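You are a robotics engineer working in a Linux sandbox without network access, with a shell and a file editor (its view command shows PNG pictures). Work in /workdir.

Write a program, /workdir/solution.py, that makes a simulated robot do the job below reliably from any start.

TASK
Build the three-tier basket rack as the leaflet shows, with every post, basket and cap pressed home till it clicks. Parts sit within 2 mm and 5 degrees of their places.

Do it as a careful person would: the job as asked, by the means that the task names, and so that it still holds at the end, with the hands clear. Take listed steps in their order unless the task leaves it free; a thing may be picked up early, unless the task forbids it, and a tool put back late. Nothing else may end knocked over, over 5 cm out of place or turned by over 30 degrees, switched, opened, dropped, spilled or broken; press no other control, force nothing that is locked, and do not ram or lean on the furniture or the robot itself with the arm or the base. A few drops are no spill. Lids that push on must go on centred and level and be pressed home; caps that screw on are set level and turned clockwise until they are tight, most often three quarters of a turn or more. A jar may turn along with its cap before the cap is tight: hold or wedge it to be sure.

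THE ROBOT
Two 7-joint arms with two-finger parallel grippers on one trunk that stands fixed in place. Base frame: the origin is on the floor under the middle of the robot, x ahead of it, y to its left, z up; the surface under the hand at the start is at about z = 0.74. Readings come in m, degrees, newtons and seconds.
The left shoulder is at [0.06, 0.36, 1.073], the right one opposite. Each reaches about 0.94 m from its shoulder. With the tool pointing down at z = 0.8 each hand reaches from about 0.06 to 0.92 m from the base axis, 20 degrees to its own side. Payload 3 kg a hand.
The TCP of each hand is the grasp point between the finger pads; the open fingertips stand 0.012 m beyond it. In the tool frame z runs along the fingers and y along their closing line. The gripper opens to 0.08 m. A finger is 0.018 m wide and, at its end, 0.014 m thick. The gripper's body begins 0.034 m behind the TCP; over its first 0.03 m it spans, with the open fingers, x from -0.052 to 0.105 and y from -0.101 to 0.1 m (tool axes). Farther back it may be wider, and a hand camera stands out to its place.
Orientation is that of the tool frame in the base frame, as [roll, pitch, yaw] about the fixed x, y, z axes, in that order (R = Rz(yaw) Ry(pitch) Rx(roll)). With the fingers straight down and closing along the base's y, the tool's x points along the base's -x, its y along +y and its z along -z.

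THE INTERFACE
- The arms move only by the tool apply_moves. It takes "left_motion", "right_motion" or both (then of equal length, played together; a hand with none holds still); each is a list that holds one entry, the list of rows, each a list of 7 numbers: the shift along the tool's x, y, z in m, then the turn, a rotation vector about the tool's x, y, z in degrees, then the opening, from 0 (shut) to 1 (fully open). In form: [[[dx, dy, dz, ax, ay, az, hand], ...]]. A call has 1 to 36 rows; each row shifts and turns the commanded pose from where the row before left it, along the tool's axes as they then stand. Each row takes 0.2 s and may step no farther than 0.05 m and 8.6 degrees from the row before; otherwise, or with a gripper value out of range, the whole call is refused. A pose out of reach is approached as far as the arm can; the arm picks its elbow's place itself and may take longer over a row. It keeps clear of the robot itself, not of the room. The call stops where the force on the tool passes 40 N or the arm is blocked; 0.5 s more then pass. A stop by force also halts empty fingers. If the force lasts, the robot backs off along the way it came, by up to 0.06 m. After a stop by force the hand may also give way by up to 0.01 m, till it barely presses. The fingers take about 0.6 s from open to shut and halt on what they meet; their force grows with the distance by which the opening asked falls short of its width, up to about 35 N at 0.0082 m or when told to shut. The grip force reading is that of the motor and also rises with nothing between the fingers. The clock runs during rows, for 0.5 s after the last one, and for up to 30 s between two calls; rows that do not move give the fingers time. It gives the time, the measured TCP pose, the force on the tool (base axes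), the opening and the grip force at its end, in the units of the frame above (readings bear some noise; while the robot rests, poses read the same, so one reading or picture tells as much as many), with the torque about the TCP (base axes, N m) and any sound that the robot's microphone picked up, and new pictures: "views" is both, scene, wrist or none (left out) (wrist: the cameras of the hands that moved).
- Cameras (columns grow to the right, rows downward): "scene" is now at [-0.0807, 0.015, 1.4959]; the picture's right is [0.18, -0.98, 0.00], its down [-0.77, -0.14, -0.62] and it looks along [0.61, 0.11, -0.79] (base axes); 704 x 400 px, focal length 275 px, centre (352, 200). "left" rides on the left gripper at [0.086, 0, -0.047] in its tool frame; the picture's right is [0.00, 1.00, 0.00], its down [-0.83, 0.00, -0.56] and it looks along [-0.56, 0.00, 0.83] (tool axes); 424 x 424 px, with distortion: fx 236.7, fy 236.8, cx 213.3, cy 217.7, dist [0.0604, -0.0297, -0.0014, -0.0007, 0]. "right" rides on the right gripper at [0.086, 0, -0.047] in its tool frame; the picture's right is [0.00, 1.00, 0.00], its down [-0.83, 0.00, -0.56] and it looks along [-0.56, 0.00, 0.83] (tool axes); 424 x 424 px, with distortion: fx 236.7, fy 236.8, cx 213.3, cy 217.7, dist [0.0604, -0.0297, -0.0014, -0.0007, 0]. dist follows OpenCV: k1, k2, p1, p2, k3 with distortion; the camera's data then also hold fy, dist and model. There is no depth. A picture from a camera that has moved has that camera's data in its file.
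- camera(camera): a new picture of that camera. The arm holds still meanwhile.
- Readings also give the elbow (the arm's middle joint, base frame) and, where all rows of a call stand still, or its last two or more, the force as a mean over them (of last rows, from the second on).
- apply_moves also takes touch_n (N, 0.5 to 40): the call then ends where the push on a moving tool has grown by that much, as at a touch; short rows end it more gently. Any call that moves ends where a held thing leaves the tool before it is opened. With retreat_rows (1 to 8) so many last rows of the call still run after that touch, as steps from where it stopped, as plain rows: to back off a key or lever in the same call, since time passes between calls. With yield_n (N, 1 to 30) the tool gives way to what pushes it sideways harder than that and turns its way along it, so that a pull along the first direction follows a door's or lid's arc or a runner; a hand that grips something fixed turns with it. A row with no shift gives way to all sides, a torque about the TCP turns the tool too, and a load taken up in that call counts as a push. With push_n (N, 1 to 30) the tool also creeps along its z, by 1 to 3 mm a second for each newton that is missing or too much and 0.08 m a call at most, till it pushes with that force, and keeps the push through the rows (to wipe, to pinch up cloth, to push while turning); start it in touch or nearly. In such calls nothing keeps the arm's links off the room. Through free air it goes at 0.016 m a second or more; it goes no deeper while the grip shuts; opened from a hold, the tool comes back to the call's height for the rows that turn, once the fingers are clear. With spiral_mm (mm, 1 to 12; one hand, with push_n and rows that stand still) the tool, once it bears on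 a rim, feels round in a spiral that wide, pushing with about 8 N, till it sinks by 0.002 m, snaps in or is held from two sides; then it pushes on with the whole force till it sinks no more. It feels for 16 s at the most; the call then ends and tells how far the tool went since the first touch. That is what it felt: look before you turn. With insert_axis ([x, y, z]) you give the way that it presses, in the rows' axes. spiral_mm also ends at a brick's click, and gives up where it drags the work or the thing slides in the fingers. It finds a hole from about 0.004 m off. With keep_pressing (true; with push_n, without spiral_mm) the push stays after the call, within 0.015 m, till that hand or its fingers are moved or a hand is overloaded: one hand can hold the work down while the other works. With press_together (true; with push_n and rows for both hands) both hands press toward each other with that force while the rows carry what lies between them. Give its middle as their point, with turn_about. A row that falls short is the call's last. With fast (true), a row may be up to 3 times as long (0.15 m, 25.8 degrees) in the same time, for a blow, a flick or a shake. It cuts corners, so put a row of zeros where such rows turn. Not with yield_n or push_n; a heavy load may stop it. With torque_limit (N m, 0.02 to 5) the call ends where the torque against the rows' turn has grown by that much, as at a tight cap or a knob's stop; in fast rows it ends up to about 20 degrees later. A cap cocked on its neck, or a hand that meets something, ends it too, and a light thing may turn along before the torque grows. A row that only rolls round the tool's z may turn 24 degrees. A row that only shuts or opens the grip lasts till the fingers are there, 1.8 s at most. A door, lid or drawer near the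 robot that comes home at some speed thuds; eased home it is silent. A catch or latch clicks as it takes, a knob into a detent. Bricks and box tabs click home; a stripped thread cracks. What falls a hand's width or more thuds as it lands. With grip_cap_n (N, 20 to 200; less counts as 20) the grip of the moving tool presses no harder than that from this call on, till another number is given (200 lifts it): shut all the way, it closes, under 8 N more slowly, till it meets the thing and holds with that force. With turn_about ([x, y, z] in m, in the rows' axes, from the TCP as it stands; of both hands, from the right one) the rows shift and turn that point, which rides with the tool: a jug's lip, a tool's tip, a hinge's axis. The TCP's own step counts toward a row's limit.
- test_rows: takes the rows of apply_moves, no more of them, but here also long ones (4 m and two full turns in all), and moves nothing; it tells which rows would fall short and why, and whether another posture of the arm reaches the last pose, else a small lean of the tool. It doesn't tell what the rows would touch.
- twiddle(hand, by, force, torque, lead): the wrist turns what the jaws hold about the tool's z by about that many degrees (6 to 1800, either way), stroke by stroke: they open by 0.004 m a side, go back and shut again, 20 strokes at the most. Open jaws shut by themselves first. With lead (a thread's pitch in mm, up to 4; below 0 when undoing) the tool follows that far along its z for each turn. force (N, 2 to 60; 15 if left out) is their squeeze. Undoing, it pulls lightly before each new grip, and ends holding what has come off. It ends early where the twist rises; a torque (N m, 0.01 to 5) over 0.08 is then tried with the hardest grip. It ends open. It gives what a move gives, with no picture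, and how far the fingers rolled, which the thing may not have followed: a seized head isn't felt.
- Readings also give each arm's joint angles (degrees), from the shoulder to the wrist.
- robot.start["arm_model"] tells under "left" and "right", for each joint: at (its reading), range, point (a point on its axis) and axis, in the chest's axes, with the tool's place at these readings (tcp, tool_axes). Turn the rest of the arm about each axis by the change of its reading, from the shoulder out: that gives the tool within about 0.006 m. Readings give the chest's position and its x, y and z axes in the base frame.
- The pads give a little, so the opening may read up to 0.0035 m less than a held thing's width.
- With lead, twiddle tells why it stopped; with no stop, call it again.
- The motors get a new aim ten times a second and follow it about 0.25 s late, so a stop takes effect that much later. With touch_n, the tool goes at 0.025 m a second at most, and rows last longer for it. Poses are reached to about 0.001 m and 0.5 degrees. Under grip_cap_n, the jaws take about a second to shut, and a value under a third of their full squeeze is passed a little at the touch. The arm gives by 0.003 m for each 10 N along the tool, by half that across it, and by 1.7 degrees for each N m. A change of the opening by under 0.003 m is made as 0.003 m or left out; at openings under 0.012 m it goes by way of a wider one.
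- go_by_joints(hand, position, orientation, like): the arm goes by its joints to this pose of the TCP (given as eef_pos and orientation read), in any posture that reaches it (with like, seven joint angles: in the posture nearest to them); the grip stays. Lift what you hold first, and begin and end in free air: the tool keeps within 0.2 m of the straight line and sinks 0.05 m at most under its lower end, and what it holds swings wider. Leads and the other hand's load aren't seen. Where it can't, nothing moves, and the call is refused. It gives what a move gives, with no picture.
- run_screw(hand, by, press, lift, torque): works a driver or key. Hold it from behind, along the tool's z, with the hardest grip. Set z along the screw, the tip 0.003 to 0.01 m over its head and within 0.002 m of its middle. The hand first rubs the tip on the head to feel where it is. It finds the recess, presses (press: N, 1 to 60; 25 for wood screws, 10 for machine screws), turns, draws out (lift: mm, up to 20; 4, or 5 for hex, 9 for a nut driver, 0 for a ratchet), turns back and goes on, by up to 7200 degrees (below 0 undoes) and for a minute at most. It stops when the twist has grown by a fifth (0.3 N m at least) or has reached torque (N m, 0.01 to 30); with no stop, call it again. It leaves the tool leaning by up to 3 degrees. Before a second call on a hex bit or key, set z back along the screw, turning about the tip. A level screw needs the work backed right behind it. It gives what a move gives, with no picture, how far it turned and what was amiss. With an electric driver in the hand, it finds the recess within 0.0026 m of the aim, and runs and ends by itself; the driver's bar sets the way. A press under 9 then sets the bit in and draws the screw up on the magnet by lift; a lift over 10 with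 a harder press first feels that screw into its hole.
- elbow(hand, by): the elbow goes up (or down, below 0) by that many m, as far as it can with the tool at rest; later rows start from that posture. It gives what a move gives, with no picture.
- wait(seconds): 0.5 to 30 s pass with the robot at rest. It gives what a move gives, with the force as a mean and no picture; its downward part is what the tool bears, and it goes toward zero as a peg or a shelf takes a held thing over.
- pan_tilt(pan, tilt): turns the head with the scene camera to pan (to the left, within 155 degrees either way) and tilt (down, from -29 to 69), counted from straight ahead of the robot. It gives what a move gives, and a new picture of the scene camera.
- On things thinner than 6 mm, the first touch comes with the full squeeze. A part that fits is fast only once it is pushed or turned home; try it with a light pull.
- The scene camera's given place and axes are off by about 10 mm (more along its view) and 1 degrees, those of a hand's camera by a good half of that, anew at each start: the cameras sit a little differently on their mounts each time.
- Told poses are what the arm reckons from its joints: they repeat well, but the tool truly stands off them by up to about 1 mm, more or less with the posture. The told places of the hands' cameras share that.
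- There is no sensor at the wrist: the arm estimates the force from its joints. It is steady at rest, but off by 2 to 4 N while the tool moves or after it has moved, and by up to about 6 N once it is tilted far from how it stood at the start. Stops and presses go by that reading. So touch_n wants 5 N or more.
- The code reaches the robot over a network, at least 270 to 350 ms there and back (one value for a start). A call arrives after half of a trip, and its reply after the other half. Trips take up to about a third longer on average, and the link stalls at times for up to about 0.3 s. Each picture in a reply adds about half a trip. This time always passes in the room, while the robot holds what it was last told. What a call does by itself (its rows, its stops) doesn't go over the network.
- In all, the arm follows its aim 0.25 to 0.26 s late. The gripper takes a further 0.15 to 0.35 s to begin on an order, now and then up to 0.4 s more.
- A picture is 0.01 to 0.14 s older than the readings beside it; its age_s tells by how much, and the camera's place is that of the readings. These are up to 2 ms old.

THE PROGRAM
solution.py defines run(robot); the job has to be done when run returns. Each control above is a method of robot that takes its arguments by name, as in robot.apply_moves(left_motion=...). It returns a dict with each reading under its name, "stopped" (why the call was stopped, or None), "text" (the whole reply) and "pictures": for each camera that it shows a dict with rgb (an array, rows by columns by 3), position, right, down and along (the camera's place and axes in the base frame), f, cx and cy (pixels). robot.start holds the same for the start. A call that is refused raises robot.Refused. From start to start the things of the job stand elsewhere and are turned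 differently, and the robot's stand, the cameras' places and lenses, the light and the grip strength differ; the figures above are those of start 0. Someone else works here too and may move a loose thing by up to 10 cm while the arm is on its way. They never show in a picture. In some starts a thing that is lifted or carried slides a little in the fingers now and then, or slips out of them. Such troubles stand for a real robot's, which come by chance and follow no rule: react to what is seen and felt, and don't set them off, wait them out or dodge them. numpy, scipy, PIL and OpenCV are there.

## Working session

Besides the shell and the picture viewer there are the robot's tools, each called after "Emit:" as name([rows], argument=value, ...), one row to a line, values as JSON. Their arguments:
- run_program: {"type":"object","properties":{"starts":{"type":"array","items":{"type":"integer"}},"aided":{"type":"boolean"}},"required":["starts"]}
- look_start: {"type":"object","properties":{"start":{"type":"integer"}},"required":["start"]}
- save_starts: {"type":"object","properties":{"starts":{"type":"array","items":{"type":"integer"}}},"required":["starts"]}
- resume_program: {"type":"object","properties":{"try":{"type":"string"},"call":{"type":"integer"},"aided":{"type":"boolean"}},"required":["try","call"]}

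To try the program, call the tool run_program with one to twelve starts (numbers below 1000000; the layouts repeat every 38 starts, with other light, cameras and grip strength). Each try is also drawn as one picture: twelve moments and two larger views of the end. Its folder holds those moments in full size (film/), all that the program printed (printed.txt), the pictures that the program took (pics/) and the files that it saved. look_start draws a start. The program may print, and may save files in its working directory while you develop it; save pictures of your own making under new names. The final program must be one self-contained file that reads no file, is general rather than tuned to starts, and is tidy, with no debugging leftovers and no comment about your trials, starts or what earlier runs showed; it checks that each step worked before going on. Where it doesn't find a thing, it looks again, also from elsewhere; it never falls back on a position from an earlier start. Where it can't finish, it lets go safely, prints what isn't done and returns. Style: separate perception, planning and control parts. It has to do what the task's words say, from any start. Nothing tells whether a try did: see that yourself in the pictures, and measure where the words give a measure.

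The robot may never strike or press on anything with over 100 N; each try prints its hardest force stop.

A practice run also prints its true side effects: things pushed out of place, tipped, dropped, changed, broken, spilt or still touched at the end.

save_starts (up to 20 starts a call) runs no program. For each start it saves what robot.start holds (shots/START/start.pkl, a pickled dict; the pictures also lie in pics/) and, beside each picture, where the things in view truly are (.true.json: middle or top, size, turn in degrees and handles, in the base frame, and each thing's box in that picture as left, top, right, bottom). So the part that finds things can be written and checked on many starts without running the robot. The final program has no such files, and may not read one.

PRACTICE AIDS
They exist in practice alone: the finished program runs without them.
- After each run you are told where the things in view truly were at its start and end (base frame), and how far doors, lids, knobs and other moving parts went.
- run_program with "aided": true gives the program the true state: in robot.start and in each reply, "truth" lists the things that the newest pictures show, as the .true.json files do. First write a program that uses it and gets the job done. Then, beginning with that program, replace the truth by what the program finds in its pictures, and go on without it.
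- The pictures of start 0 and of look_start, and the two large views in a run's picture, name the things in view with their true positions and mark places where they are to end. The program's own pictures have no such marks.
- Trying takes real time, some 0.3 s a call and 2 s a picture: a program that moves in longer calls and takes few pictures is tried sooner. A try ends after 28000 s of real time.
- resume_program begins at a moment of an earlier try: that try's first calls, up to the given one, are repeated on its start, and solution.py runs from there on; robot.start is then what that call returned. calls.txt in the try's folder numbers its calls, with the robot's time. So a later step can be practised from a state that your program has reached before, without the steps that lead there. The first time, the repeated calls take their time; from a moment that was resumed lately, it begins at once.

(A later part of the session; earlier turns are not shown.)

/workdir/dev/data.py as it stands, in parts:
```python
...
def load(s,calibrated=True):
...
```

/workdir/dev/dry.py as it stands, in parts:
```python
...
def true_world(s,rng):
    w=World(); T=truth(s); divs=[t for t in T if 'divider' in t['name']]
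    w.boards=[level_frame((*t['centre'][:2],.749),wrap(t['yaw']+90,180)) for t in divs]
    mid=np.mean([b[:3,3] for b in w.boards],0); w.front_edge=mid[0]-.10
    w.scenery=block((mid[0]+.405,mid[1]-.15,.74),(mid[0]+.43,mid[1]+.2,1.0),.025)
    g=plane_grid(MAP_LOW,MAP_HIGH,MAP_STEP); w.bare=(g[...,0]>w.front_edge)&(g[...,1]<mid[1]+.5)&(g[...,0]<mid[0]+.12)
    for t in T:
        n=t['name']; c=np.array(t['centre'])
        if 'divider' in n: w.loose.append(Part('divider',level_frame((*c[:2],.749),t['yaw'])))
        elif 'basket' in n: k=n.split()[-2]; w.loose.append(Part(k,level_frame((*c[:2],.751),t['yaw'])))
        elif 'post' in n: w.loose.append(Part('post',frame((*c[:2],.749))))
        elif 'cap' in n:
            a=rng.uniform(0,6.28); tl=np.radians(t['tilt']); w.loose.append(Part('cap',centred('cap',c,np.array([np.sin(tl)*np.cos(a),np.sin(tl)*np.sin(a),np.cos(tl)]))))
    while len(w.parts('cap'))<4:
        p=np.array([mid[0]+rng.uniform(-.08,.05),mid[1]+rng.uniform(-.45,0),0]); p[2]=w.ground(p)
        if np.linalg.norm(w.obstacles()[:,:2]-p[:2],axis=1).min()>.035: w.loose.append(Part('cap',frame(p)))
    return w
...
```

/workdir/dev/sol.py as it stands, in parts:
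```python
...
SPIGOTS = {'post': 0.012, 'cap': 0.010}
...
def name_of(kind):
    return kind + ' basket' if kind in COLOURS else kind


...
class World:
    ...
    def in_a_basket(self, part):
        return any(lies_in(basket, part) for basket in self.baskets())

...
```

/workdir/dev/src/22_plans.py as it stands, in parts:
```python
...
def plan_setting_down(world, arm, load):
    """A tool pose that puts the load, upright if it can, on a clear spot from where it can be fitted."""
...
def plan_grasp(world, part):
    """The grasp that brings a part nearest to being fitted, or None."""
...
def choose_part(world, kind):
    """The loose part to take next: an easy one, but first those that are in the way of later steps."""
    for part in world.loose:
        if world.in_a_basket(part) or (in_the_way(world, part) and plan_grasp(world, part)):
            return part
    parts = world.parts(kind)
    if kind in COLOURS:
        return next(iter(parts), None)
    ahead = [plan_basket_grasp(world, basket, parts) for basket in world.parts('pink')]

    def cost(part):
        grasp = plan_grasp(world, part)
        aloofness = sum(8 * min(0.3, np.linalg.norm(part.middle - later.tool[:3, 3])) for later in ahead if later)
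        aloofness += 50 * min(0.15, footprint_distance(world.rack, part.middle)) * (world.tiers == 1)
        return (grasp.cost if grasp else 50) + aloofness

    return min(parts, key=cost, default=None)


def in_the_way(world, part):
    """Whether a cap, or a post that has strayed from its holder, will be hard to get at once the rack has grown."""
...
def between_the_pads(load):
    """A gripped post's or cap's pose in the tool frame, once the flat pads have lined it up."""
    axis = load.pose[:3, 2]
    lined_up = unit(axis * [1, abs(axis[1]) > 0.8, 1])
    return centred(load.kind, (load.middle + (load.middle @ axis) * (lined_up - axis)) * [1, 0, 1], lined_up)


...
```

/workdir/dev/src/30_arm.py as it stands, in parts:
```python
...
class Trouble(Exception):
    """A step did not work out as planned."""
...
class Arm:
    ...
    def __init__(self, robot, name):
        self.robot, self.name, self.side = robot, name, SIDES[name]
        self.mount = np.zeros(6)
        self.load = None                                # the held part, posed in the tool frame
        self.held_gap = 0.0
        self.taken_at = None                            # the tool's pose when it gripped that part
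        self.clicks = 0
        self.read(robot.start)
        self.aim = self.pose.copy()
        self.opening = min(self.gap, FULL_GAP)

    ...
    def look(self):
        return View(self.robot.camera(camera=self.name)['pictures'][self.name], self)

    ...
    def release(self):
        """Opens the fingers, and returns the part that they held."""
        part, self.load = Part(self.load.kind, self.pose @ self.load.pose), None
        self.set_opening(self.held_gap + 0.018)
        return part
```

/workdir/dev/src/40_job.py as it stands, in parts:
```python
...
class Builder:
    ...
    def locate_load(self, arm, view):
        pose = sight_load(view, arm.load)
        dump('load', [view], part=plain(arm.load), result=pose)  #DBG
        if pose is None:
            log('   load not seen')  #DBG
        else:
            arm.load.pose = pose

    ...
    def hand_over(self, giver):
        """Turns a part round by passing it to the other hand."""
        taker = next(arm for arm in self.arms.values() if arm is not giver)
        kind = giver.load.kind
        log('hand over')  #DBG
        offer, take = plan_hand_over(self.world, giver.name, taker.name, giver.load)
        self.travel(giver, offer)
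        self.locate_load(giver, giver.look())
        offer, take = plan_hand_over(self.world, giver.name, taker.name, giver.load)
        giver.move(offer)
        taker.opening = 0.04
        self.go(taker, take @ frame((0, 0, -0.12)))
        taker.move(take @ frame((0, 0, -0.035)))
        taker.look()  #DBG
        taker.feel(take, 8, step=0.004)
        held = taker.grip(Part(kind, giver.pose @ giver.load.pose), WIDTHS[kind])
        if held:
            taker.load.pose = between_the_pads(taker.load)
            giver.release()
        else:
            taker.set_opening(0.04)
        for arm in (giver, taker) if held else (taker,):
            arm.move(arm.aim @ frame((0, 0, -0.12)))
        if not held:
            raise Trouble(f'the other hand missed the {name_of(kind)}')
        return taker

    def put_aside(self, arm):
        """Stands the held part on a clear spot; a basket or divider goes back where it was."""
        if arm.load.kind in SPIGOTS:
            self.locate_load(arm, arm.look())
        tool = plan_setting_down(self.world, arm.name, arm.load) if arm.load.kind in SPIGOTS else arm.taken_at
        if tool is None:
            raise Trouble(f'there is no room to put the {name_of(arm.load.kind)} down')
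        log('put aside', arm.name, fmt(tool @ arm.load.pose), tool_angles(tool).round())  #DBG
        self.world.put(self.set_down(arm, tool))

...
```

```bash
cd /workdir/dev; ./pe <<'EOF'
sub('40_job.py','''        """Stands the held part on a clear spot; a basket or divider goes back where it was."""
        if arm.load.kind in SPIGOTS:
            self.locate_load(arm, arm.look())
        tool = plan_setting_down(self.world, arm.name, arm.load) if arm.load.kind in SPIGOTS else arm.taken_at
        if tool is None:
            raise Trouble(f'there is no room to put the {name_of(arm.load.kind)} down')
''','''        """Stands a held post or cap on a clear spot; failing that, like other parts, it goes back where it was."""
        tool = None
        if arm.load.kind in SPIGOTS:
            self.locate_load(arm, arm.look())
            tool = plan_setting_down(self.world, arm.name, arm.load)
        if tool is None and arm.taken_at is None:
            raise Trouble(f'there is no room to put the {name_of(arm.load.kind)} down')
        if tool is None:
            tool = arm.taken_at
            self.world.failed.append(tool)
''',1)
sub('40_job.py',"""            taker.load.pose = between_the_pads(taker.load)
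            giver.release()
""","""            taker.load.pose, taker.taken_at = between_the_pads(taker.load), None
            giver.release()
""",1)
sub('30_arm.py',"# the tool's pose when it gripped that part","# the tool's pose when it picked that part up",1)
sub('22_plans.py',"""        if world.in_a_basket(part) or (in_the_way(world, part) and plan_grasp(world, part)):
""","""        failures = sum(np.linalg.norm(tool[:3, 3] - part.middle) < 0.04 for tool in world.failed)
        if world.in_a_basket(part) or (in_the_way(world, part) and failures < 3 and plan_grasp(world, part)):
""",1)
EOF
sed -i 's/(g\[...,1\]<mid\[1\]+.5)&(g\[...,0\]<mid\[0\]+.12)/(g[...,1]<mid[1]+.5)\&((g[...,0]<mid[0]+.2)|(g[...,1]<mid[1]+.42))\&(g[...,0]<mid[0]+.38)/' dry.py; ./py -W ignore dry.py 4 20; grep -v "elbow" /tmp/dry/4/log.txt | grep -E "aside|pick cap|TROU" | cut -c1-110;  python3 build.py final
```

```text
4 left 0 sim 681 aside 4 ho 0 rim 0 reach 0.004 right t=633 divider []
20 left 0 sim 621 aside 2 ho 0 rim 0  []
    0 pick cap (298.0 108.0 740.0 | 0.0 0.0 0.0)
   14 put aside left (645.0 345.0 740.0 | 0.0 0.0 -180.0) [-180.  -18.    0.]
   31 pick cap (309.0 -132.0 740.0 | 0.0 0.0 0.0)
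   52 put aside right (525.0 -450.0 749.0 | 0.0 0.0 -120.0) [60.  0.  0.]
   64 pick cap (262.5 -226.7 740.0 | 0.0 0.0 0.0)
   81 put aside left (645.0 285.0 740.0 | 0.0 -0.0 0.0) [ 0. 15.  0.]
  426 pick cap (525.0 -450.0 749.0 | 0.0 0.0 0.0)
  453 pick cap (645.0 285.0 740.0 | 0.0 0.0 0.0)
  482 pick cap (645.0 345.0 740.0 | 0.0 0.0 0.0)
  511 pick cap (347.0 405.0 740.0 | 0.0 0.0 0.0)
  523 put aside left (510.0 255.0 749.0 | 0.0 -0.0 -60.0) [-60.  15.  -0.]
  537 pick cap (510.0 255.0 749.0 | 0.0 0.0 0.0)
```

Emit:
run_program(starts=[156,159,171,175,186,189,158,165,184,166,168,183])

```text
start 156: the program ran to its end; ended at 1695 s after 1257 calls; force stops 0; side effects: none; picture: runs/039_start156/film.png
truly, at the start (base frame, m): footed blue basket middle [0.459, -0.002, 0.767], turned -1.0 degrees; white basket divider middle [0.332, 0.255, 0.774], turned -90.0 degrees; white basket divider middle [0.332, -0.355, 0.774], turned -90.0 degrees; pink basket middle [0.529, 0.289, 0.772], turned 94.0 degrees; yellow basket middle [0.561, -0.229, 0.772], turned -79.0 degrees; grey post middle [0.39, 0.345, 0.793], turned 90.0 degrees; grey post middle [0.39, 0.285, 0.793], turned 90.0 degrees; grey post middle [0.39, 0.225, 0.793], turned 90.0 degrees; grey post middle [0.39, 0.165, 0.793], turned 90.0 degrees; grey post middle [0.39, -0.265, 0.793], turned 90.0 degrees; grey post middle [0.39, -0.325, 0.793], turned 90.0 degrees; grey post middle [0.39, -0.385, 0.793], turned 90.0 degrees; grey post middle [0.39, -0.445, 0.793], turned 90.0 degrees; grey dome cap middle [0.347, 0.405, 0.752], turned 3.0 degrees; grey dome cap middle [0.298, 0.108, 0.752], turned 28.0 degrees; grey dome cap middle [0.309, -0.132, 0.752], turned -67.0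 degrees
truly, at the end (base frame, m): footed blue basket middle [0.368, -0.051, 0.767], turned 90.0 degrees; white basket divider middle [0.332, 0.255, 0.774], turned -90.0 degrees; white basket divider middle [0.332, -0.355, 0.774], turned -90.0 degrees; pink basket middle [0.368, -0.051, 0.859], turned -90.0 degrees; yellow basket middle [0.368, -0.051, 0.947], turned -90.0 degrees; grey post middle [0.306, 0.053, 0.914], turned 70.0 degrees; grey post middle [0.43, 0.053, 0.914], turned 115.0 degrees; grey post middle [0.306, 0.053, 0.826], turned 69.0 degrees; grey post middle [0.43, 0.053, 0.826], turned 115.0 degrees; grey post middle [0.305, -0.155, 0.914], turned 109.0 degrees; grey post middle [0.305, -0.155, 0.826], turned 155.0 degrees; grey dome cap middle [0.306, 0.053, 0.972], turned -122.0 degrees; grey dome cap middle [0.43, 0.053, 0.972], turned -67.0 degrees; grey dome cap middle [0.429, -0.155, 0.972], turned -47.0 degrees; grey dome cap middle [0.286, -0.463, 0.752], turned -157.0 degrees; yellow basket board middle [0.445, -0.355, 0.751], turned -90.0 degrees
Trying again: the fingers missed the cap.
Trying again: the cap is not where it was.
Trying again: the fingers missed the cap.
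Trying again: the cap is not where it was.
Trying again: the fingers missed the cap.
Trying again: the cap is not where it was.
Trying again: the cap is not where it was.
Trying again: the cap is not where it was.
Trying again: the cap is not where it was.
Not done: cap, divider, divider.

start 159: the program ran to its end; ended at 1009 s after 604 calls; force stops 0; side effects: none; picture: runs/039_start159/film.png
truly, at the start (base frame, m): footed blue basket middle [0.651, 0.057, 0.767], turned -136.0 degrees; white basket divider middle [0.59, 0.363, 0.774], turned -93.0 degrees; white basket divider middle [0.603, -0.268, 0.774], turned -94.0 degrees; pink basket middle [0.833, 0.316, 0.772], turned -164.0 degrees; yellow basket middle [0.825, -0.313, 0.772], turned 78.0 degrees; grey post middle [0.653, 0.45, 0.793], turned 87.0 degrees; grey post middle [0.65, 0.39, 0.793], turned 87.0 degrees; grey post middle [0.646, 0.33, 0.793], turned 87.0 degrees; grey post middle [0.643, 0.27, 0.793], turned 87.0 degrees; grey post middle [0.666, -0.181, 0.793], turned 86.0 degrees; grey post middle [0.662, -0.241, 0.793], turned 86.0 degrees; grey post middle [0.659, -0.301, 0.793], turned 86.0 degrees; grey post middle [0.655, -0.361, 0.793], turned 86.0 degrees; grey dome cap middle [0.537, 0.495, 0.752], turned 167.0 degrees; grey dome cap middle [0.677, 0.506, 0.751], turned -1.0 degrees; grey dome cap middle [0.672, -0.103, 0.752], turned -4.0 degrees
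truly, at the end (base frame, m): footed blue basket middle [0.637, 0.062, 0.767], turned -90.0 degrees; white basket divider middle [0.638, 0.096, 0.952], turned 0.0 degrees; white basket divider middle [0.638, 0.028, 0.952], turned -180.0 degrees; pink basket middle [0.637, 0.062, 0.859], turned -90.0 degrees; yellow basket middle [0.637, 0.062, 0.947], turned 90.0 degrees; grey post middle [0.699, 0.166, 0.914], turned 37.0 degrees; grey post middle [0.575, 0.166, 0.914], turned 67.0 degrees; grey post middle [0.575, 0.166, 0.826], turned 37.0 degrees; grey post middle [0.699, -0.042, 0.826], turned 76.0 degrees; grey post middle [0.575, -0.042, 0.826], turned 76.0 degrees; grey post middle [0.575, -0.042, 0.914], turned 106.0 degrees; grey post middle [0.699, -0.042, 0.914], turned 76.0 degrees; grey dome cap middle [0.699, 0.166, 0.972], turned 148.0 degrees; grey dome cap middle [0.575, 0.166, 0.972], turned 98.0 degrees; grey dome cap middle [0.699, -0.042, 0.972], turned -104.0 degrees; grey dome cap middle [0.575, -0.042, 0.972], turned 140.0 degrees
The rack is built.

start 171: the program ran to its end; ended at 973 s after 612 calls; force stops 0; side effects: none; picture: runs/039_start171/film.png
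truly, at the start (base frame, m): footed blue basket middle [0.633, 0.071, 0.767], turned -172.0 degrees; white basket divider middle [0.546, 0.357, 0.774], turned -92.0 degrees; white basket divider middle [0.532, -0.255, 0.774], turned -90.0 degrees; pink basket middle [0.781, 0.327, 0.772], turned 113.0 degrees; yellow basket middle [0.736, -0.285, 0.772], turned 64.0 degrees; grey post middle [0.608, 0.445, 0.793], turned 88.0 degrees; grey post middle [0.605, 0.385, 0.793], turned 88.0 degrees; grey post middle [0.602, 0.325, 0.793], turned 88.0 degrees; grey post middle [0.6, 0.265, 0.793], turned 88.0 degrees; grey post middle [0.59, -0.165, 0.793], turned 90.0 degrees; grey post middle [0.59, -0.225, 0.793], turned 90.0 degrees; grey post middle [0.59, -0.285, 0.793], turned 90.0 degrees; grey post middle [0.59, -0.345, 0.793], turned 90.0 degrees; grey dome cap middle [0.615, 0.525, 0.752], turned -61.0 degrees; grey dome cap middle [0.582, 0.226, 0.761], turned 169.0 degrees; grey dome cap middle [0.603, -0.106, 0.752], turned -150.0 degrees
truly, at the end (base frame, m): footed blue basket middle [0.652, 0.05, 0.767], turned 88.0 degrees; white basket divider middle [0.655, 0.084, 0.952], turned -2.0 degrees; white basket divider middle [0.651, 0.016, 0.952], turned 178.0 degrees; pink basket middle [0.652, 0.05, 0.859], turned 88.0 degrees; yellow basket middle [0.652, 0.05, 0.947], turned 88.0 degrees; grey post middle [0.594, 0.157, 0.914], turned 66.0 degrees; grey post middle [0.718, 0.152, 0.914], turned 35.0 degrees; grey post middle [0.594, 0.157, 0.826], turned 111.0 degrees; grey post middle [0.711, -0.056, 0.826], turned 153.0 degrees; grey post middle [0.587, -0.051, 0.914], turned 108.0 degrees; grey post middle [0.711, -0.056, 0.914], turned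 152.0 degrees; grey post middle [0.587, -0.051, 0.826], turned 153.0 degrees; grey dome cap middle [0.594, 0.157, 0.972], turned 68.0 degrees; grey dome cap middle [0.718, 0.152, 0.972], turned 176.0 degrees; grey dome cap middle [0.711, -0.056, 0.972], turned -27.0 degrees; grey dome cap middle [0.587, -0.051, 0.972], turned -176.0 degrees
The rack is built.

start 175: the program ran to its end; ended at 1524 s after 1017 calls; force stops 0; side effects: none; picture: runs/039_start175/film.png
truly, at the start (base frame, m): footed blue basket middle [0.705, 0.075, 0.767], turned -13.0 degrees; white basket divider middle [0.655, 0.347, 0.774], turned -87.0 degrees; white basket divider middle [0.63, -0.262, 0.774], turned -91.0 degrees; pink basket middle [0.855, 0.332, 0.772], turned 92.0 degrees; yellow basket middle [0.89, -0.23, 0.772], turned 2.0 degrees; grey post middle [0.708, 0.439, 0.793], turned 93.0 degrees; grey post middle [0.711, 0.38, 0.793], turned 93.0 degrees; grey post middle [0.715, 0.32, 0.793], turned 93.0 degrees; grey post middle [0.718, 0.26, 0.793], turned 93.0 degrees; grey post middle [0.689, -0.173, 0.793], turned 89.0 degrees; grey post middle [0.688, -0.233, 0.793], turned 89.0 degrees; grey post middle [0.687, -0.293, 0.793], turned 89.0 degrees; grey post middle [0.686, -0.353, 0.793], turned 89.0 degrees; grey dome cap middle [0.589, 0.478, 0.752], turned 130.0 degrees; grey dome cap middle [0.587, 0.364, 0.752], turned 161.0 degrees; grey dome cap middle [0.666, -0.06, 0.752], turned 41.0 degrees
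truly, at the end (base frame, m): footed blue basket middle [0.863, 0.04, 0.767], turned -90.0 degrees; white basket divider middle [0.655, 0.347, 0.774], turned -87.0 degrees; white basket divider middle [0.63, -0.262, 0.774], turned -91.0 degrees; pink basket middle [0.863, 0.04, 0.859], turned 90.0 degrees; yellow basket middle [0.863, 0.04, 0.947], turned -90.0 degrees; grey post middle [0.802, 0.144, 0.914], turned 72.0 degrees; grey post middle [0.802, 0.144, 0.826], turned 118.0 degrees; grey post middle [0.801, -0.064, 0.826], turned 154.0 degrees; grey post middle [0.801, -0.064, 0.914], turned 103.0 degrees; grey dome cap middle [0.641, 0.089, 0.751], turned 6.0 degrees; grey dome cap middle [0.801, -0.064, 0.972], turned -153.0 degrees
Trying again: the post slipped out of the fingers.
Trying again: the cap slipped out of the fingers.
Trying again: the cap is not where it was.
Trying again: the cap is not where it was.
Trying again: the cap is not where it was.
Trying again: the cap is not where it was.
Trying again: the cap is not where it was.
Not done: cap, divider, divider.

start 186: the program ran to its end; ended at 1010 s after 632 calls; force stops 0; side effects: none; picture: runs/039_start186/film.png
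truly, at the start (base frame, m): footed blue basket middle [0.805, 0.056, 0.767], turned -173.0 degrees; white basket divider middle [0.639, 0.377, 0.774], turned -93.0 degrees; white basket divider middle [0.636, -0.248, 0.774], turned -91.0 degrees; pink basket middle [0.858, 0.295, 0.772], turned 174.0 degrees; yellow basket middle [0.877, -0.212, 0.772], turned -46.0 degrees; grey post middle [0.701, 0.464, 0.793], turned 87.0 degrees; grey post middle [0.698, 0.404, 0.793], turned 87.0 degrees; grey post middle [0.695, 0.344, 0.793], turned 87.0 degrees; grey post middle [0.692, 0.284, 0.793], turned 87.0 degrees; grey post middle [0.695, -0.159, 0.793], turned 89.0 degrees; grey post middle [0.695, -0.219, 0.793], turned 89.0 degrees; grey post middle [0.694, -0.279, 0.793], turned 89.0 degrees; grey post middle [0.693, -0.339, 0.793], turned 89.0 degrees; grey dome cap middle [0.585, 0.46, 0.752], turned 126.0 degrees; grey dome cap middle [0.634, 0.207, 0.752], turned 120.0 degrees; grey dome cap middle [0.619, -0.036, 0.752], turned -116.0 degrees
truly, at the end (base frame, m): footed blue basket middle [0.664, 0.05, 0.767], turned -91.0 degrees; white basket divider middle [0.666, 0.084, 0.952], turned -1.0 degrees; white basket divider middle [0.663, 0.017, 0.952], turned 179.0 degrees; pink basket middle [0.664, 0.05, 0.859], turned -91.0 degrees; yellow basket middle [0.664, 0.05, 0.947], turned -91.0 degrees; grey post middle [0.604, 0.156, 0.914], turned 65.0 degrees; grey post middle [0.728, 0.153, 0.914], turned 36.0 degrees; grey post middle [0.604, 0.156, 0.826], turned 110.0 degrees; grey post middle [0.723, -0.055, 0.826], turned 108.0 degrees; grey post middle [0.599, -0.052, 0.914], turned 108.0 degrees; grey post middle [0.723, -0.055, 0.914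], turned 153.0 degrees; grey post middle [0.599, -0.052, 0.826], turned 108.0 degrees; grey dome cap middle [0.728, 0.153, 0.972], turned 120.0 degrees; grey dome cap middle [0.723, -0.055, 0.972], turned 49.0 degrees; grey dome cap middle [0.599, -0.052, 0.972], turned -37.0 degrees; grey dome cap middle [0.604, 0.156, 0.972], turned -107.0 degrees
The rack is built.

start 189: the program ran to its end; ended at 1021 s after 642 calls; force stops 0; side effects: none; picture: runs/039_start189/film.png
truly, at the start (base frame, m): footed blue basket middle [0.738, 0.014, 0.767], turned -24.0 degrees; white basket divider middle [0.632, 0.305, 0.774], turned -90.0 degrees; white basket divider middle [0.647, -0.322, 0.774], turned -89.0 degrees; pink basket middle [0.865, 0.313, 0.772], turned 135.0 degrees; yellow basket middle [0.86, -0.259, 0.772], turned -72.0 degrees; grey post middle [0.69, 0.395, 0.793], turned 90.0 degrees; grey post middle [0.69, 0.335, 0.793], turned 90.0 degrees; grey post middle [0.69, 0.275, 0.793], turned 90.0 degrees; grey post middle [0.69, 0.215, 0.793], turned 90.0 degrees; grey post middle [0.704, -0.231, 0.793], turned 91.0 degrees; grey post middle [0.705, -0.291, 0.793], turned 91.0 degrees; grey post middle [0.705, -0.351, 0.793], turned 91.0 degrees; grey post middle [0.706, -0.411, 0.793], turned 91.0 degrees; grey dome cap middle [0.656, 0.484, 0.752], turned 169.0 degrees; grey dome cap middle [0.595, 0.155, 0.752], turned 92.0 degrees; grey dome cap middle [0.606, -0.156, 0.752], turned 134.0 degrees
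truly, at the end (base frame, m): footed blue basket middle [0.681, -0.011, 0.767], turned -93.0 degrees; white basket divider middle [0.684, 0.023, 0.952], turned -2.0 degrees; pink basket middle [0.681, -0.011, 0.859], turned 87.0 degrees; yellow basket middle [0.681, -0.011, 0.947], turned -93.0 degrees; grey post middle [0.624, 0.096, 0.914], turned 67.0 degrees; grey post middle [0.748, 0.091, 0.914], turned 67.0 degrees; grey post middle [0.624, 0.096, 0.826], turned 113.0 degrees; grey post middle [0.738, -0.117, 0.826], turned 153.0 degrees; grey post middle [0.614, -0.112, 0.826], turned 107.0 degrees; grey post middle [0.614, -0.112, 0.914], turned 108.0 degrees; grey post middle [0.738, -0.117, 0.914], turned 152.0 degrees; grey dome cap middle [0.624, 0.096, 0.972], turned -163.0 degrees; grey dome cap middle [0.748, 0.091, 0.972], turned -6.0 degrees; grey dome cap middle [0.738, -0.117, 0.972], turned -104.0 degrees; grey dome cap middle [0.614, -0.112, 0.972], turned 135.0 degrees
The rack is built.

start 158: the program ran to its end; ended at 974 s after 605 calls; force stops 0; side effects: none; picture: runs/039_start158/film.png
truly, at the start (base frame, m): footed blue basket middle [0.672, -0.058, 0.767], turned -162.0 degrees; white basket divider middle [0.482, 0.255, 0.774], turned -90.0 degrees; white basket divider middle [0.482, -0.355, 0.774], turned -90.0 degrees; pink basket middle [0.734, 0.269, 0.772], turned 48.0 degrees; yellow basket middle [0.718, -0.4, 0.772], turned -77.0 degrees; grey post middle [0.54, 0.345, 0.793], turned 90.0 degrees; grey post middle [0.54, 0.285, 0.793], turned 90.0 degrees; grey post middle [0.54, 0.225, 0.793], turned 90.0 degrees; grey post middle [0.54, 0.165, 0.793], turned 90.0 degrees; grey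 post middle [0.54, -0.265, 0.793], turned 90.0 degrees; grey post middle [0.54, -0.325, 0.793], turned 90.0 degrees; grey post middle [0.54, -0.385, 0.793], turned 90.0 degrees; grey post middle [0.54, -0.445, 0.793], turned 90.0 degrees; grey dome cap middle [0.437, 0.13, 0.752], turned 9.0 degrees; grey dome cap middle [0.424, 0.221, 0.753], turned -128.0 degrees; grey dome cap middle [0.461, -0.122, 0.752], turned -170.0 degrees
truly, at the end (base frame, m): footed blue basket middle [0.634, -0.08, 0.767], turned -93.0 degrees; white basket divider middle [0.637, -0.046, 0.952], turned -3.0 degrees; white basket divider middle [0.633, -0.115, 0.952], turned 177.0 degrees; pink basket middle [0.634, -0.08, 0.859], turned 87.0 degrees; yellow basket middle [0.634, -0.08, 0.947], turned -93.0 degrees; grey post middle [0.577, 0.026, 0.826], turned 68.0 degrees; grey post middle [0.701, 0.02, 0.914], turned 112.0 degrees; grey post middle [0.577, 0.026, 0.914], turned 66.0 degrees; grey post middle [0.691, -0.187, 0.826], turned 153.0 degrees; grey post middle [0.691, -0.187, 0.914], turned 151.0 degrees; grey post middle [0.567, -0.181, 0.914], turned 107.0 degrees; grey post middle [0.567, -0.181, 0.826], turned 107.0 degrees; grey dome cap middle [0.701, 0.02, 0.972], turned -44.0 degrees; grey dome cap middle [0.577, 0.026, 0.972], turned 31.0 degrees; grey dome cap middle [0.691, -0.187, 0.972], turned -153.0 degrees; grey dome cap middle [0.567, -0.181, 0.972], turned 5.0 degrees
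The rack is built.

start 165: the program ran to its end; ended at 1211 s after 769 calls; force stops 0; side effects: none; picture: runs/039_start165/film.png
truly, at the start (base frame, m): footed blue basket middle [0.619, 0.012, 0.767], turned 156.0 degrees; white basket divider middle [0.495, 0.372, 0.774], turned -106.0 degrees; white basket divider middle [0.505, -0.266, 0.774], turned -87.0 degrees; pink basket middle [0.731, 0.315, 0.772], turned -99.0 degrees; yellow basket middle [0.727, -0.208, 0.772], turned 174.0 degrees; grey post middle [0.575, 0.443, 0.793], turned 74.0 degrees; grey post middle [0.559, 0.385, 0.793], turned 74.0 degrees; grey post middle [0.543, 0.328, 0.793], turned 74.0 degrees; grey post middle [0.527, 0.27, 0.793], turned 74.0 degrees; grey post middle [0.559, -0.174, 0.793], turned 93.0 degrees; grey post middle [0.562, -0.234, 0.793], turned 93.0 degrees; grey post middle [0.565, -0.294, 0.793], turned 93.0 degrees; grey post middle [0.568, -0.354, 0.793], turned 93.0 degrees; grey dome cap middle [0.542, 0.477, 0.761], turned 101.0 degrees; grey dome cap middle [0.418, 0.343, 0.752], turned 104.0 degrees; grey dome cap middle [0.523, -0.134, 0.761], turned 92.0 degrees
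truly, at the end (base frame, m): footed blue basket middle [0.676, 0.037, 0.767], turned -90.0 degrees; white basket divider middle [0.677, 0.072, 0.952], turned 0.0 degrees; white basket divider middle [0.676, 0.003, 0.952], turned -180.0 degrees; pink basket middle [0.676, 0.037, 0.859], turned 90.0 degrees; yellow basket middle [0.676, 0.037, 0.947], turned -90.0 degrees; grey post middle [0.738, 0.141, 0.914], turned 55.0 degrees; grey post middle [0.738, -0.067, 0.914], turned 54.0 degrees; grey post middle [0.614, 0.142, 0.826], turned 24.0 degrees; grey post middle [0.738, -0.067, 0.826], turned 158.0 degrees; grey post middle [0.614, -0.066, 0.826], turned 144.0 degrees; grey post middle [0.614, 0.142, 0.914], turned 81.0 degrees; grey post middle [0.614, -0.066, 0.914], turned 143.0 degrees; grey dome cap middle [0.738, 0.141, 0.972], turned 82.0 degrees; grey dome cap middle [0.614, 0.142, 0.972], turned -112.0 degrees; grey dome cap middle [0.614, -0.066, 0.972], turned 97.0 degrees; grey dome cap middle [0.738, -0.067, 0.972], turned 119.0 degrees
Trying again: the post slipped out of the fingers.
Trying again: the rack was not seen.
Trying again: the rack was not seen.
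Trying again: the rack was not seen.
Trying again: the rack was not seen.
The rack is built.

start 184: the program ran to its end; ended at 1384 s after 925 calls; force stops 0; side effects: none; picture: runs/039_start184/film.png
truly, at the start (base frame, m): footed blue basket middle [0.704, 0.067, 0.767], turned 85.0 degrees; white basket divider middle [0.523, 0.372, 0.774], turned -95.0 degrees; white basket divider middle [0.563, -0.27, 0.774], turned -83.0 degrees; pink basket middle [0.751, 0.367, 0.772], turned -67.0 degrees; yellow basket middle [0.776, -0.206, 0.772], turned -102.0 degrees; grey post middle [0.588, 0.457, 0.793], turned 85.0 degrees; grey post middle [0.583, 0.397, 0.793], turned 85.0 degrees; grey post middle [0.578, 0.337, 0.793], turned 85.0 degrees; grey post middle [0.573, 0.277, 0.793], turned 85.0 degrees; grey post middle [0.61, -0.174, 0.793], turned 97.0 degrees; grey post middle [0.617, -0.233, 0.793], turned 97.0 degrees; grey post middle [0.625, -0.293, 0.793], turned 97.0 degrees; grey post middle [0.632, -0.352, 0.793], turned 97.0 degrees; grey dome cap middle [0.526, 0.497, 0.761], turned -172.0 degrees; grey dome cap middle [0.555, 0.24, 0.761], turned -68.0 degrees; grey dome cap middle [0.53, -0.139, 0.761], turned 129.0 degrees
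truly, at the end (base frame, m): footed blue basket middle [0.643, 0.061, 0.767], turned 89.0 degrees; white basket divider middle [0.644, 0.095, 0.952], turned -1.0 degrees; pink basket middle [0.643, 0.061, 0.859], turned -91.0 degrees; yellow basket middle [0.643, 0.061, 0.947], turned -91.0 degrees; grey post middle [0.583, 0.167, 0.914], turned 64.0 degrees; grey post middle [0.707, 0.164, 0.914], turned 35.0 degrees; grey post middle [0.583, 0.167, 0.826], turned 34.0 degrees; grey post middle [0.703, -0.044, 0.826], turned 145.0 degrees; grey post middle [0.703, -0.044, 0.914], turned 145.0 degrees; grey post middle [0.579, -0.041, 0.914], turned 117.0 degrees; grey post middle [0.579, -0.041, 0.826], turned 23.0 degrees; grey dome cap middle [0.707, 0.164, 0.972], turned -134.0 degrees; grey dome cap middle [0.583, 0.167, 0.972], turned 93.0 degrees; grey dome cap middle [0.579, -0.041, 0.972], turned -117.0 degrees
Trying again: the post slipped out of the fingers.
Trying again: the post slipped out of the fingers.
Trying again: the cap is not where it was.
Trying again: the cap is not where it was.
The rack is built.

start 166: the program ran to its end; ended at 916 s after 603 calls; force stops 0; side effects: none; picture: runs/039_start166/film.png
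truly, at the start (base frame, m): footed blue basket middle [0.606, 0.027, 0.767], turned 175.0 degrees; white basket divider middle [0.491, 0.372, 0.774], turned -92.0 degrees; white basket divider middle [0.482, -0.255, 0.774], turned -90.0 degrees; pink basket middle [0.73, 0.3, 0.772], turned -45.0 degrees; yellow basket middle [0.739, -0.269, 0.772], turned 129.0 degrees; grey post middle [0.552, 0.46, 0.793], turned 88.0 degrees; grey post middle [0.55, 0.4, 0.793], turned 88.0 degrees; grey post middle [0.547, 0.34, 0.793], turned 88.0 degrees; grey post middle [0.545, 0.28, 0.793], turned 88.0 degrees; grey post middle [0.54, -0.165, 0.793], turned 90.0 degrees; grey post middle [0.54, -0.225, 0.793], turned 90.0 degrees; grey post middle [0.54, -0.285, 0.793], turned 90.0 degrees; grey post middle [0.54, -0.345, 0.793], turned 90.0 degrees; grey dome cap middle [0.441, 0.41, 0.752], turned 67.0 degrees; grey dome cap middle [0.538, 0.238, 0.761], turned -6.0 degrees; grey dome cap middle [0.436, -0.135, 0.752], turned 22.0 degrees
truly, at the end (base frame, m): footed blue basket middle [0.664, 0.066, 0.767], turned -84.0 degrees; white basket divider middle [0.491, 0.372, 0.774], turned -92.0 degrees; white basket divider middle [0.482, -0.255, 0.774], turned -90.0 degrees; pink basket middle [0.664, 0.066, 0.859], turned -84.0 degrees; yellow basket middle [0.686, -0.142, 0.772], turned -179.0 degrees; grey post middle [0.591, 0.163, 0.914], turned 74.0 degrees; grey post middle [0.715, 0.176, 0.914], turned 69.0 degrees; grey post middle [0.591, 0.163, 0.826], turned 44.0 degrees; grey post middle [0.715, 0.176, 0.826], turned 119.0 degrees; grey post middle [0.737, -0.03, 0.826], turned 116.0 degrees; grey post middle [0.614, -0.044, 0.914], turned 116.0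 degrees; grey post middle [0.614, -0.044, 0.826], turned 162.0 degrees; grey post middle [0.737, -0.03, 0.914], turned 116.0 degrees; grey dome cap middle [0.441, 0.41, 0.752], turned 67.0 degrees; grey dome cap middle [0.538, 0.238, 0.761], turned -6.0 degrees; grey dome cap middle [0.436, -0.135, 0.752], turned 22.0 degrees
Trying again: the post slipped out of the fingers.
Trying again: the yellow basket slipped out of the fingers.
Trying again: the right arm fell short of its goal.
Trying again: the right arm fell short of its goal.
Trying again: the right arm fell short of its goal.
Trying again: the right arm fell short of its goal.
Not done: yellow, cap, cap, cap, cap, divider, divider.

start 168: the program ran to its end; ended at 1205 s after 766 calls; force stops 0; side effects: none; picture: runs/039_start168/film.png
truly, at the start (base frame, m): footed blue basket middle [0.567, 0.096, 0.767], turned 44.0 degrees; white basket divider middle [0.389, 0.422, 0.774], turned -92.0 degrees; white basket divider middle [0.382, -0.205, 0.774], turned -90.0 degrees; pink basket middle [0.636, 0.38, 0.772], turned -171.0 degrees; yellow basket middle [0.616, -0.193, 0.772], turned -86.0 degrees; grey post middle [0.45, 0.51, 0.793], turned 88.0 degrees; grey post middle [0.448, 0.45, 0.793], turned 88.0 degrees; grey post middle [0.446, 0.39, 0.793], turned 88.0 degrees; grey post middle [0.444, 0.33, 0.793], turned 88.0 degrees; grey post middle [0.44, -0.115, 0.793], turned 90.0 degrees; grey post middle [0.44, -0.175, 0.793], turned 90.0 degrees; grey post middle [0.44, -0.235, 0.793], turned 90.0 degrees; grey post middle [0.44, -0.295, 0.793], turned 90.0 degrees; grey dome cap middle [0.338, 0.361, 0.752], turned -160.0 degrees; grey dome cap middle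 [0.341, 0.491, 0.751], turned 154.0 degrees; grey dome cap middle [0.376, 0.105, 0.752], turned -5.0 degrees
truly, at the end (base frame, m): footed blue basket middle [0.548, 0.108, 0.767], turned -94.0 degrees; white basket divider middle [0.389, 0.422, 0.774], turned -92.0 degrees; white basket divider middle [0.382, -0.205, 0.774], turned -90.0 degrees; pink basket middle [0.548, 0.108, 0.859], turned -94.0 degrees; yellow basket middle [0.548, 0.108, 0.947], turned -94.0 degrees; grey post middle [0.494, 0.216, 0.826], turned 108.0 degrees; grey post middle [0.494, 0.216, 0.914], turned 63.0 degrees; grey post middle [0.618, 0.207, 0.826], turned 108.0 degrees; grey post middle [0.602, -0.001, 0.826], turned 150.0 degrees; grey post middle [0.479, 0.009, 0.914], turned 105.0 degrees; grey post middle [0.603, -0.001, 0.914], turned 150.0 degrees; grey post middle [0.479, 0.009, 0.826], turned 105.0 degrees; grey dome cap middle [0.618, 0.207, 0.972], turned -124.0 degrees; grey dome cap middle [0.529, 0.448, 0.761], turned -39.0 degrees; grey dome cap middle [0.603, -0.001, 0.972], turned 99.0 degrees; grey dome cap middle [0.479, 0.009, 0.972], turned -56.0 degrees
Trying again: the cap is not where it was.
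Trying again: the cap is not where it was.
Trying again: the cap is not where it was.
Trying again: the cap is not where it was.
Trying again: the cap is not where it was.
Not done: cap, divider, divider.

start 183: the program ran to its end; ended at 992 s after 691 calls; force stops 0; side effects: none; picture: runs/039_start183/film.png
truly, at the start (base frame, m): footed blue basket middle [0.611, 0.004, 0.767], turned 59.0 degrees; white basket divider middle [0.545, 0.312, 0.774], turned -94.0 degrees; white basket divider middle [0.534, -0.295, 0.774], turned -98.0 degrees; pink basket middle [0.74, 0.336, 0.772], turned -97.0 degrees; yellow basket middle [0.731, -0.305, 0.772], turned 77.0 degrees; grey post middle [0.609, 0.398, 0.793], turned 86.0 degrees; grey post middle [0.605, 0.339, 0.793], turned 86.0 degrees; grey post middle [0.601, 0.279, 0.793], turned 86.0 degrees; grey post middle [0.597, 0.219, 0.793], turned 86.0 degrees; grey post middle [0.605, -0.214, 0.793], turned 82.0 degrees; grey post middle [0.596, -0.273, 0.793], turned 82.0 degrees; grey post middle [0.587, -0.333, 0.793], turned 82.0 degrees; grey post middle [0.578, -0.392, 0.793], turned 82.0 degrees; grey dome cap middle [0.493, 0.399, 0.753], turned 46.0 degrees; grey dome cap middle [0.489, 0.344, 0.752], turned -177.0 degrees; grey dome cap middle [0.525, -0.185, 0.761], turned 0.0 degrees
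truly, at the end (base frame, m): footed blue basket middle [0.674, 0.001, 0.767], turned 90.0 degrees; white basket divider middle [0.545, 0.312, 0.774], turned -94.0 degrees; white basket divider middle [0.534, -0.295, 0.774], turned -98.0 degrees; pink basket middle [0.674, 0.001, 0.859], turned -90.0 degrees; yellow basket middle [0.731, -0.305, 0.772], turned 77.0 degrees; grey post middle [0.611, 0.105, 0.914], turned 66.0 degrees; grey post middle [0.611, 0.105, 0.826], turned 36.0 degrees; grey post middle [0.735, 0.105, 0.914], turned 66.0 degrees; grey post middle [0.736, -0.103, 0.826], turned 74.0 degrees; grey post middle [0.612, -0.103, 0.914], turned 101.0 degrees; grey post middle [0.736, -0.103, 0.914], turned 72.0 degrees; grey post middle [0.612, -0.103, 0.826], turned 72.0 degrees; grey dome cap middle [0.493, 0.399, 0.753], turned 46.0 degrees; grey dome cap middle [0.489, 0.344, 0.752], turned -177.0 degrees; grey dome cap middle [0.525, -0.185, 0.761], turned 0.0 degrees; grey dome cap middle [0.51, -0.274, 0.761], turned -14.0 degrees
Trying again: the yellow basket is not where it was.
Trying again: the yellow basket is not where it was.
Trying again: the yellow basket is not where it was.
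Trying again: the yellow basket is not where it was.
Trying again: the yellow basket is not where it was.
Not done: yellow, cap, cap, cap, cap, divider, divider.
```

```bash
cd /workdir/runs; grep -n -E "pick cap|locate cap|follow|TROUBLE|spot |grasp |aside|grip cap" 039_start168/log.txt | awk -F: '{$1="";print}' | awk '$1>600' | cut -c1-130 | head -24; echo; grep -E "pick yellow|locate yellow|TROUBLE|grasp |refined" 039_start183/log.txt | awk '$1>500' | cut -c1-130 | head -8; grep -h SHORT 039*/log.txt | wc -l;  grep -h SHORT 039*/log.txt | sed 's/.*(row [0-9]*: //' | cut -c1-40 | sed 's/[0-9]\.[0-9]*/N/g' | sort | uniq -c | sort -rn | head
```

```text
   641 pick cap (495.2 -390.4 739.8 | 0.3 0.1 89.8)
   641    grasp right fit -0.06 [0. 0. 0.] 0.178
   649    follow 0.82 (494.1 -389.8 739.8 | 0.1 0.2 89.8)
   649    locate cap (495.2 -390.4 739.8 | 0.3 0.1 89.8) -> (494.1 -389.8 739.8 | 0.1 0.2 89.8)
   655    grip cap 0.0202 [-0.4, -1.2, -0.7]
   678 pick cap (402.8 -352.6 739.6 | 0.4 -0.5 -0.0)
   678    grasp right fit 0.39 [-30.   0.   0.] 0.09
   684    follow 0.9 (403.0 -352.9 739.7 | 0.2 -0.7 -0.0)
   684    locate cap (402.8 -352.6 739.6 | 0.4 -0.5 -0.0) -> (403.0 -352.9 739.7 | 0.2 -0.7 -0.0)
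   691    grip cap 0.0202 [0.3, -0.4, -1.7]
   713 pick cap (338.2 362.3 740.8 | 0.2 0.5 0.0)
   713    grasp left set down 17.66 [-90.  42.   0.] 0.074
   723    follow 1.0 (337.9 361.3 740.8 | 0.4 0.2 -0.0)
   723    locate cap (338.2 362.3 740.8 | 0.2 0.5 0.0) -> (337.9 361.3 740.8 | 0.4 0.2 -0.0)
   730    grip cap 0.0202 [0.8, 1.4, 1.2]
   732 put aside left (555.0 435.0 748.8 | -0.0 0.0 -30.0) [-30.  41.   0.]
   746 pick cap (554.9 435.3 748.8 | 0.2 0.1 -30.0)
   746    grasp left fit -0.06 [0. 0. 0.] 0.238
   751    follow 0.95 (555.9 436.2 748.8 | 0.4 -0.2 -30.0)
   751    locate cap (554.9 435.3 748.8 | 0.2 0.1 -30.0) -> (555.9 436.2 748.8 | 0.4 -0.2 -30.0)
   757    grip cap 0.0202 [1.3, 0.4, 3.0]
   792 pick cap (351.5 492.6 747.1 | 0.0 -67.4 0.0)
   792    grasp left set down 24.75 [90. 20.  0.] 0.093
   799    follow 0.97 (351.5 492.8 747.2 | 0.4 -67.5 0.0)

  517 pick yellow (732.0 -306.6 750.1 | 0.0 0.0 77.2)
  517    grasp right fit 3.01 [77.  0.  0.] 0.049
  523    locate yellow (732.0 -306.6 750.1 | 0.0 0.0 77.2) -> (729.6 -303.6 752.3 | -0.2 -0.1 76.7)
  527    locate yellow (729.6 -303.6 752.3 | -0.2 -0.1 76.7) -> False
  527 TROUBLE the yellow basket is not where it was
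  623 pick yellow (732.4 -304.8 750.1 | 0.0 0.0 76.6)
  623    grasp right fit 3.02 [77.  0.  0.] 0.049
  635    locate yellow (732.4 -304.8 750.1 | 0.0 0.0 76.6) -> (729.4 -303.4 752.4 | -0.3 -0.0 76.8)
16
     16 the arm is stretched; short by N m a
```

```bash
cd /workdir/runs; grep -E "pick cap|locate cap|follow|TROUBLE|spot |grasp |aside|grip cap|fits|down at" 039_start168/log.txt | awk '$1>=799' | cut -c1-150 | head -18; echo; grep -E "pick cap|locate cap|follow|TROUBLE|spot |grasp |aside|grip cap|shift" 039_start156/log.txt | awk '$1>=700' | cut -c1-130 | head -24; cat /workdir/dev/data.py | grep -E "^def " 
```

```text
  799    follow 0.97 (351.5 492.8 747.2 | 0.4 -67.5 0.0)
  799    locate cap (351.5 492.6 747.1 | 0.0 -67.4 0.0) -> (351.5 492.8 747.2 | 0.4 -67.5 0.0)
  806    grip cap 0.023 [0.8, 1.9, 2.0]
  808 put aside left (546.2 428.1 755.2 | 68.8 -7.6 131.1) [-60.   0.   0.]
  822    down at (-0.6 -0.6 -0.9 | -0.1 -0.4 0.0)
  825 pick cap (546.0 427.2 755.2 | 68.8 -7.2 131.1)
  825    grasp left set down 11.2 [-142.  -18.    0.] 0.134
  832    follow 0.73 (544.3 431.2 754.6 | 68.9 -7.3 130.8)
  832    locate cap (546.0 427.2 755.2 | 68.8 -7.2 131.1) -> (544.3 431.2 754.6 | 68.9 -7.3 130.8)
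  838    grip cap 0.0205 [1.6, 2.2, 1.6]
  840 put aside left (557.4 433.3 750.4 | -1.4 -14.1 -28.5) [-30.  42.  -0.]
  853    down at (-2.3 0.4 3.9 | -0.4 0.2 -0.1)
  856 pick cap (556.9 434.3 751.7 | -1.0 -13.9 -28.7)
  856    grasp left fit 0.07 [0. 0. 0.] 0.235
  860    follow 0.16 (549.7 440.8 751.4 | -1.2 -14.0 -28.7)
  860    locate cap (556.9 434.3 751.7 | -1.0 -13.9 -28.7) -> False
  860 TROUBLE the cap is not where it was
  920    cap fits [(1.21, 0, 0.7495), (1.31, 0, 0.7491), (1.16, 180, 0.7736), (1.85, 88, 0.7603), (1.77, 79, 0.7584), (1.36, 132, 0.7686), (1.46, 136,

  712    grasp left fit 0.44 [-45.   0.   0.] 0.066
  744    grasp left fit 0.06 [0. 0. 0.] 0.059
  771    grasp right fit 0.0 [100.   0.  12.] 0.16
  823 pick cap (525.4 -449.0 749.5 | 0.1 -0.4 59.9)
  823    grasp right fit -0.06 [0. 0. 0.] 0.212
  831    follow 0.73 (525.0 -449.9 749.4 | -0.0 -0.6 59.9)
  831    locate cap (525.4 -449.0 749.5 | 0.1 -0.4 59.9) -> (525.0 -449.9 749.4 | -0.0 -0.6 59.9)
  837    grip cap 0.0202 [1.6, -2.3, 1.1]
  858 pick cap (290.5 -471.8 770.8 | -141.2 -2.9 20.8)
  858    grasp right hand over 11.16 [-73.  39.   0.] 0.115
  865    follow 0.21 (291.8 -472.8 770.7 | -141.2 -2.7 21.0)
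  865    locate cap (290.5 -471.8 770.8 | -141.2 -2.9 20.8) -> False
  865 TROUBLE the cap is not where it was
  928    spot [0.348 0.408 0.74 ] ('cap', '(346.7 404.8 741.0 | 0.3 -0.7 -0.0)')
  943    spot [0.315 0.438 0.74 ] ('cap', '(314.5 434.9 740.7 | -0.4 0.3 -0.0)')
  966    spot [ 0.288 -0.465  0.74 ] ('cap', '(295.2 -470.9 769.5 | -148.3 -34.7 88.7)')
  966 pick cap (295.2 -470.9 769.5 | -148.3 -34.7 88.7)
  966    grasp right hand over 10.85 [-44.  46.   0.] 0.171
  980    follow 0.42 (296.0 -472.3 769.4 | -148.0 -34.5 88.8)
  980    locate cap (295.2 -470.9 769.5 | -148.3 -34.7 88.7) -> (296.0 -472.3 769.4 | -148.0 -34.5 88.8)
  986    grip cap 0.0 [1.0, -1.2, 3.4]
  988 TROUBLE the fingers missed the cap
 1050    spot [0.348 0.408 0.74 ] ('cap', '(346.6 404.5 740.8 | 0.3 -0.7 -0.0)')
 1069    spot [0.315 0.438 0.74 ] ('cap', '(314.4 435.1 740.3 | -0.1 0.4 -0.0)')
def picview(f,arm,gap=.08):
def truth(s): return json.load(open(f'/workdir/shots/{s%38}/pics/000_scene.true.json'))['things']
def load(s,calibrated=True):
def true_basket(s,c):
def show(ims,path='/tmp/m1.png',cols=4):
def unplain(x):
def events(run,tag=None):
def overlay(v,kind,pose,scale=2,crop=None,colour=(255,0,0)):
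def ring_overlay(im,v,rack,scale):
def top_down(w,part=None,tools=(),extra=(),centre=None,half=.26,px=400,title=''):
def cases():
```

```bash
cd /workdir/dev; sed -n '/^def events/,/^def ring_overlay/p' data.py; grep -E "cap fits|spot " /workdir/runs/039_start156/log.txt | grep -B1 -E "\-0\.4[0-9]* " | head -4 | cut -c1-250;  grep -E "cap fits|spot |follow|grasp " /workdir/runs/039_start168/log.txt | awk '$1>=920' | head -8 | cut -c1-250
```

```text
def events(run,tag=None):
    d='/workdir/runs/'+run; files=sorted((f for f in glob.glob(d+'/pics/*.png') if 'scene' not in f),key=lambda f:(int(os.path.basename(f).split('_')[0]),f)); f=open(d+'/events.pkl','rb'); out=[]
    while True:
        try: e=pickle.load(f)
        except EOFError: return out
        if tag in(None,e[1]): out.append(Event(run,files,*e))
def overlay(v,kind,pose,scale=2,crop=None,colour=(255,0,0)):
    im=cv2.resize(v.rgb.astype(np.uint8),None,fx=scale,fy=scale,interpolation=cv2.INTER_CUBIC)
    if pose is not None:
        pts=np.vstack([HOLES,SOCKETS]) if kind in COLOURS else outline(v,kind,pose)[0]
        for p in v.project(transform(pose,pts)) if len(pts) else []: cv2.circle(im,tuple(np.round((p+.5)*scale-.5).astype(int)),1 if kind in COLOURS or scale>2 else 0,colour,-1)
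        if crop:
            c=np.clip(np.round(v.project(transform(pose,MIDDLES.get(kind,np.zeros(3))))).astype(int),crop,424-crop); im=im[(c[1]-crop)*scale:(c[1]+crop)*scale,(c[0]-crop)*scale:(c[0]+crop)*scale]
    return im
def ring_overlay(im,v,rack,scale):
  143    cap fits [(1.19, 0, 0.749), (1.29, 0, 0.7495), (1.14, 180, 0.7736), (1.03, 0, 0.7405), (1.47, 0, 0.741), (0.95, 180, 0.7645), (1.55, 141, 0.7709), (1.58, 140, 0.7709), (1.2, 134, 0.7611), (1.21, 135, 0.7614), (1.51, 137, 0.7702)]
  143    spot [ 0.285 -0.468  0.74 ] ('cap', '(291.6 -470.6 770.9 | -144.5 -19.3 53.4)')
--
  278    cap fits [(1.61, 3, 0.7487), (1.62, 1, 0.7485), (1.78, 178, 0.7731), (1.67, 2, 0.7411), (1.92, 1, 0.741), (1.64, 179, 0.7661), (1.42, 143, 0.7623), (1.38, 144, 0.7627), (1.48, 145, 0.763), (1.26, 64, 0.7476), (1.43, 144, 0.7624)]
  920    cap fits [(1.21, 0, 0.7495), (1.31, 0, 0.7491), (1.16, 180, 0.7736), (1.85, 88, 0.7603), (1.77, 79, 0.7584), (1.36, 132, 0.7686), (1.46, 136, 0.77), (1.25, 134, 0.7696)]
  920    spot [0.543 0.444 0.749] ('cap', '(553.3 436.7 760.3 | -86.8 -49.9 47.0)')
  920    grasp left set down 13.84 [-41.  -9.   0.] 0.213
  924    follow 1.0 (553.3 436.7 760.1 | -86.7 -49.9 46.9)
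  944    grasp left set down 10.0 [-30.   0.   0.] 0.237
  948    follow 0.3 (553.8 437.6 752.0 | -0.1 -36.4 -29.9)
 1002    cap fits [(1.25, 0, 0.7499), (1.36, 1, 0.7491), (1.14, 180, 0.7736), (1.79, 89, 0.7607), (1.69, 79, 0.7582), (1.73, 89, 0.7606), (1.65, 77, 0.7581), (1.43, 135, 0.7696)]
 1002    spot [0.543 0.441 0.749] ('cap', '(554.3 435.8 760.7 | -88.6 -50.0 54.3)')
```

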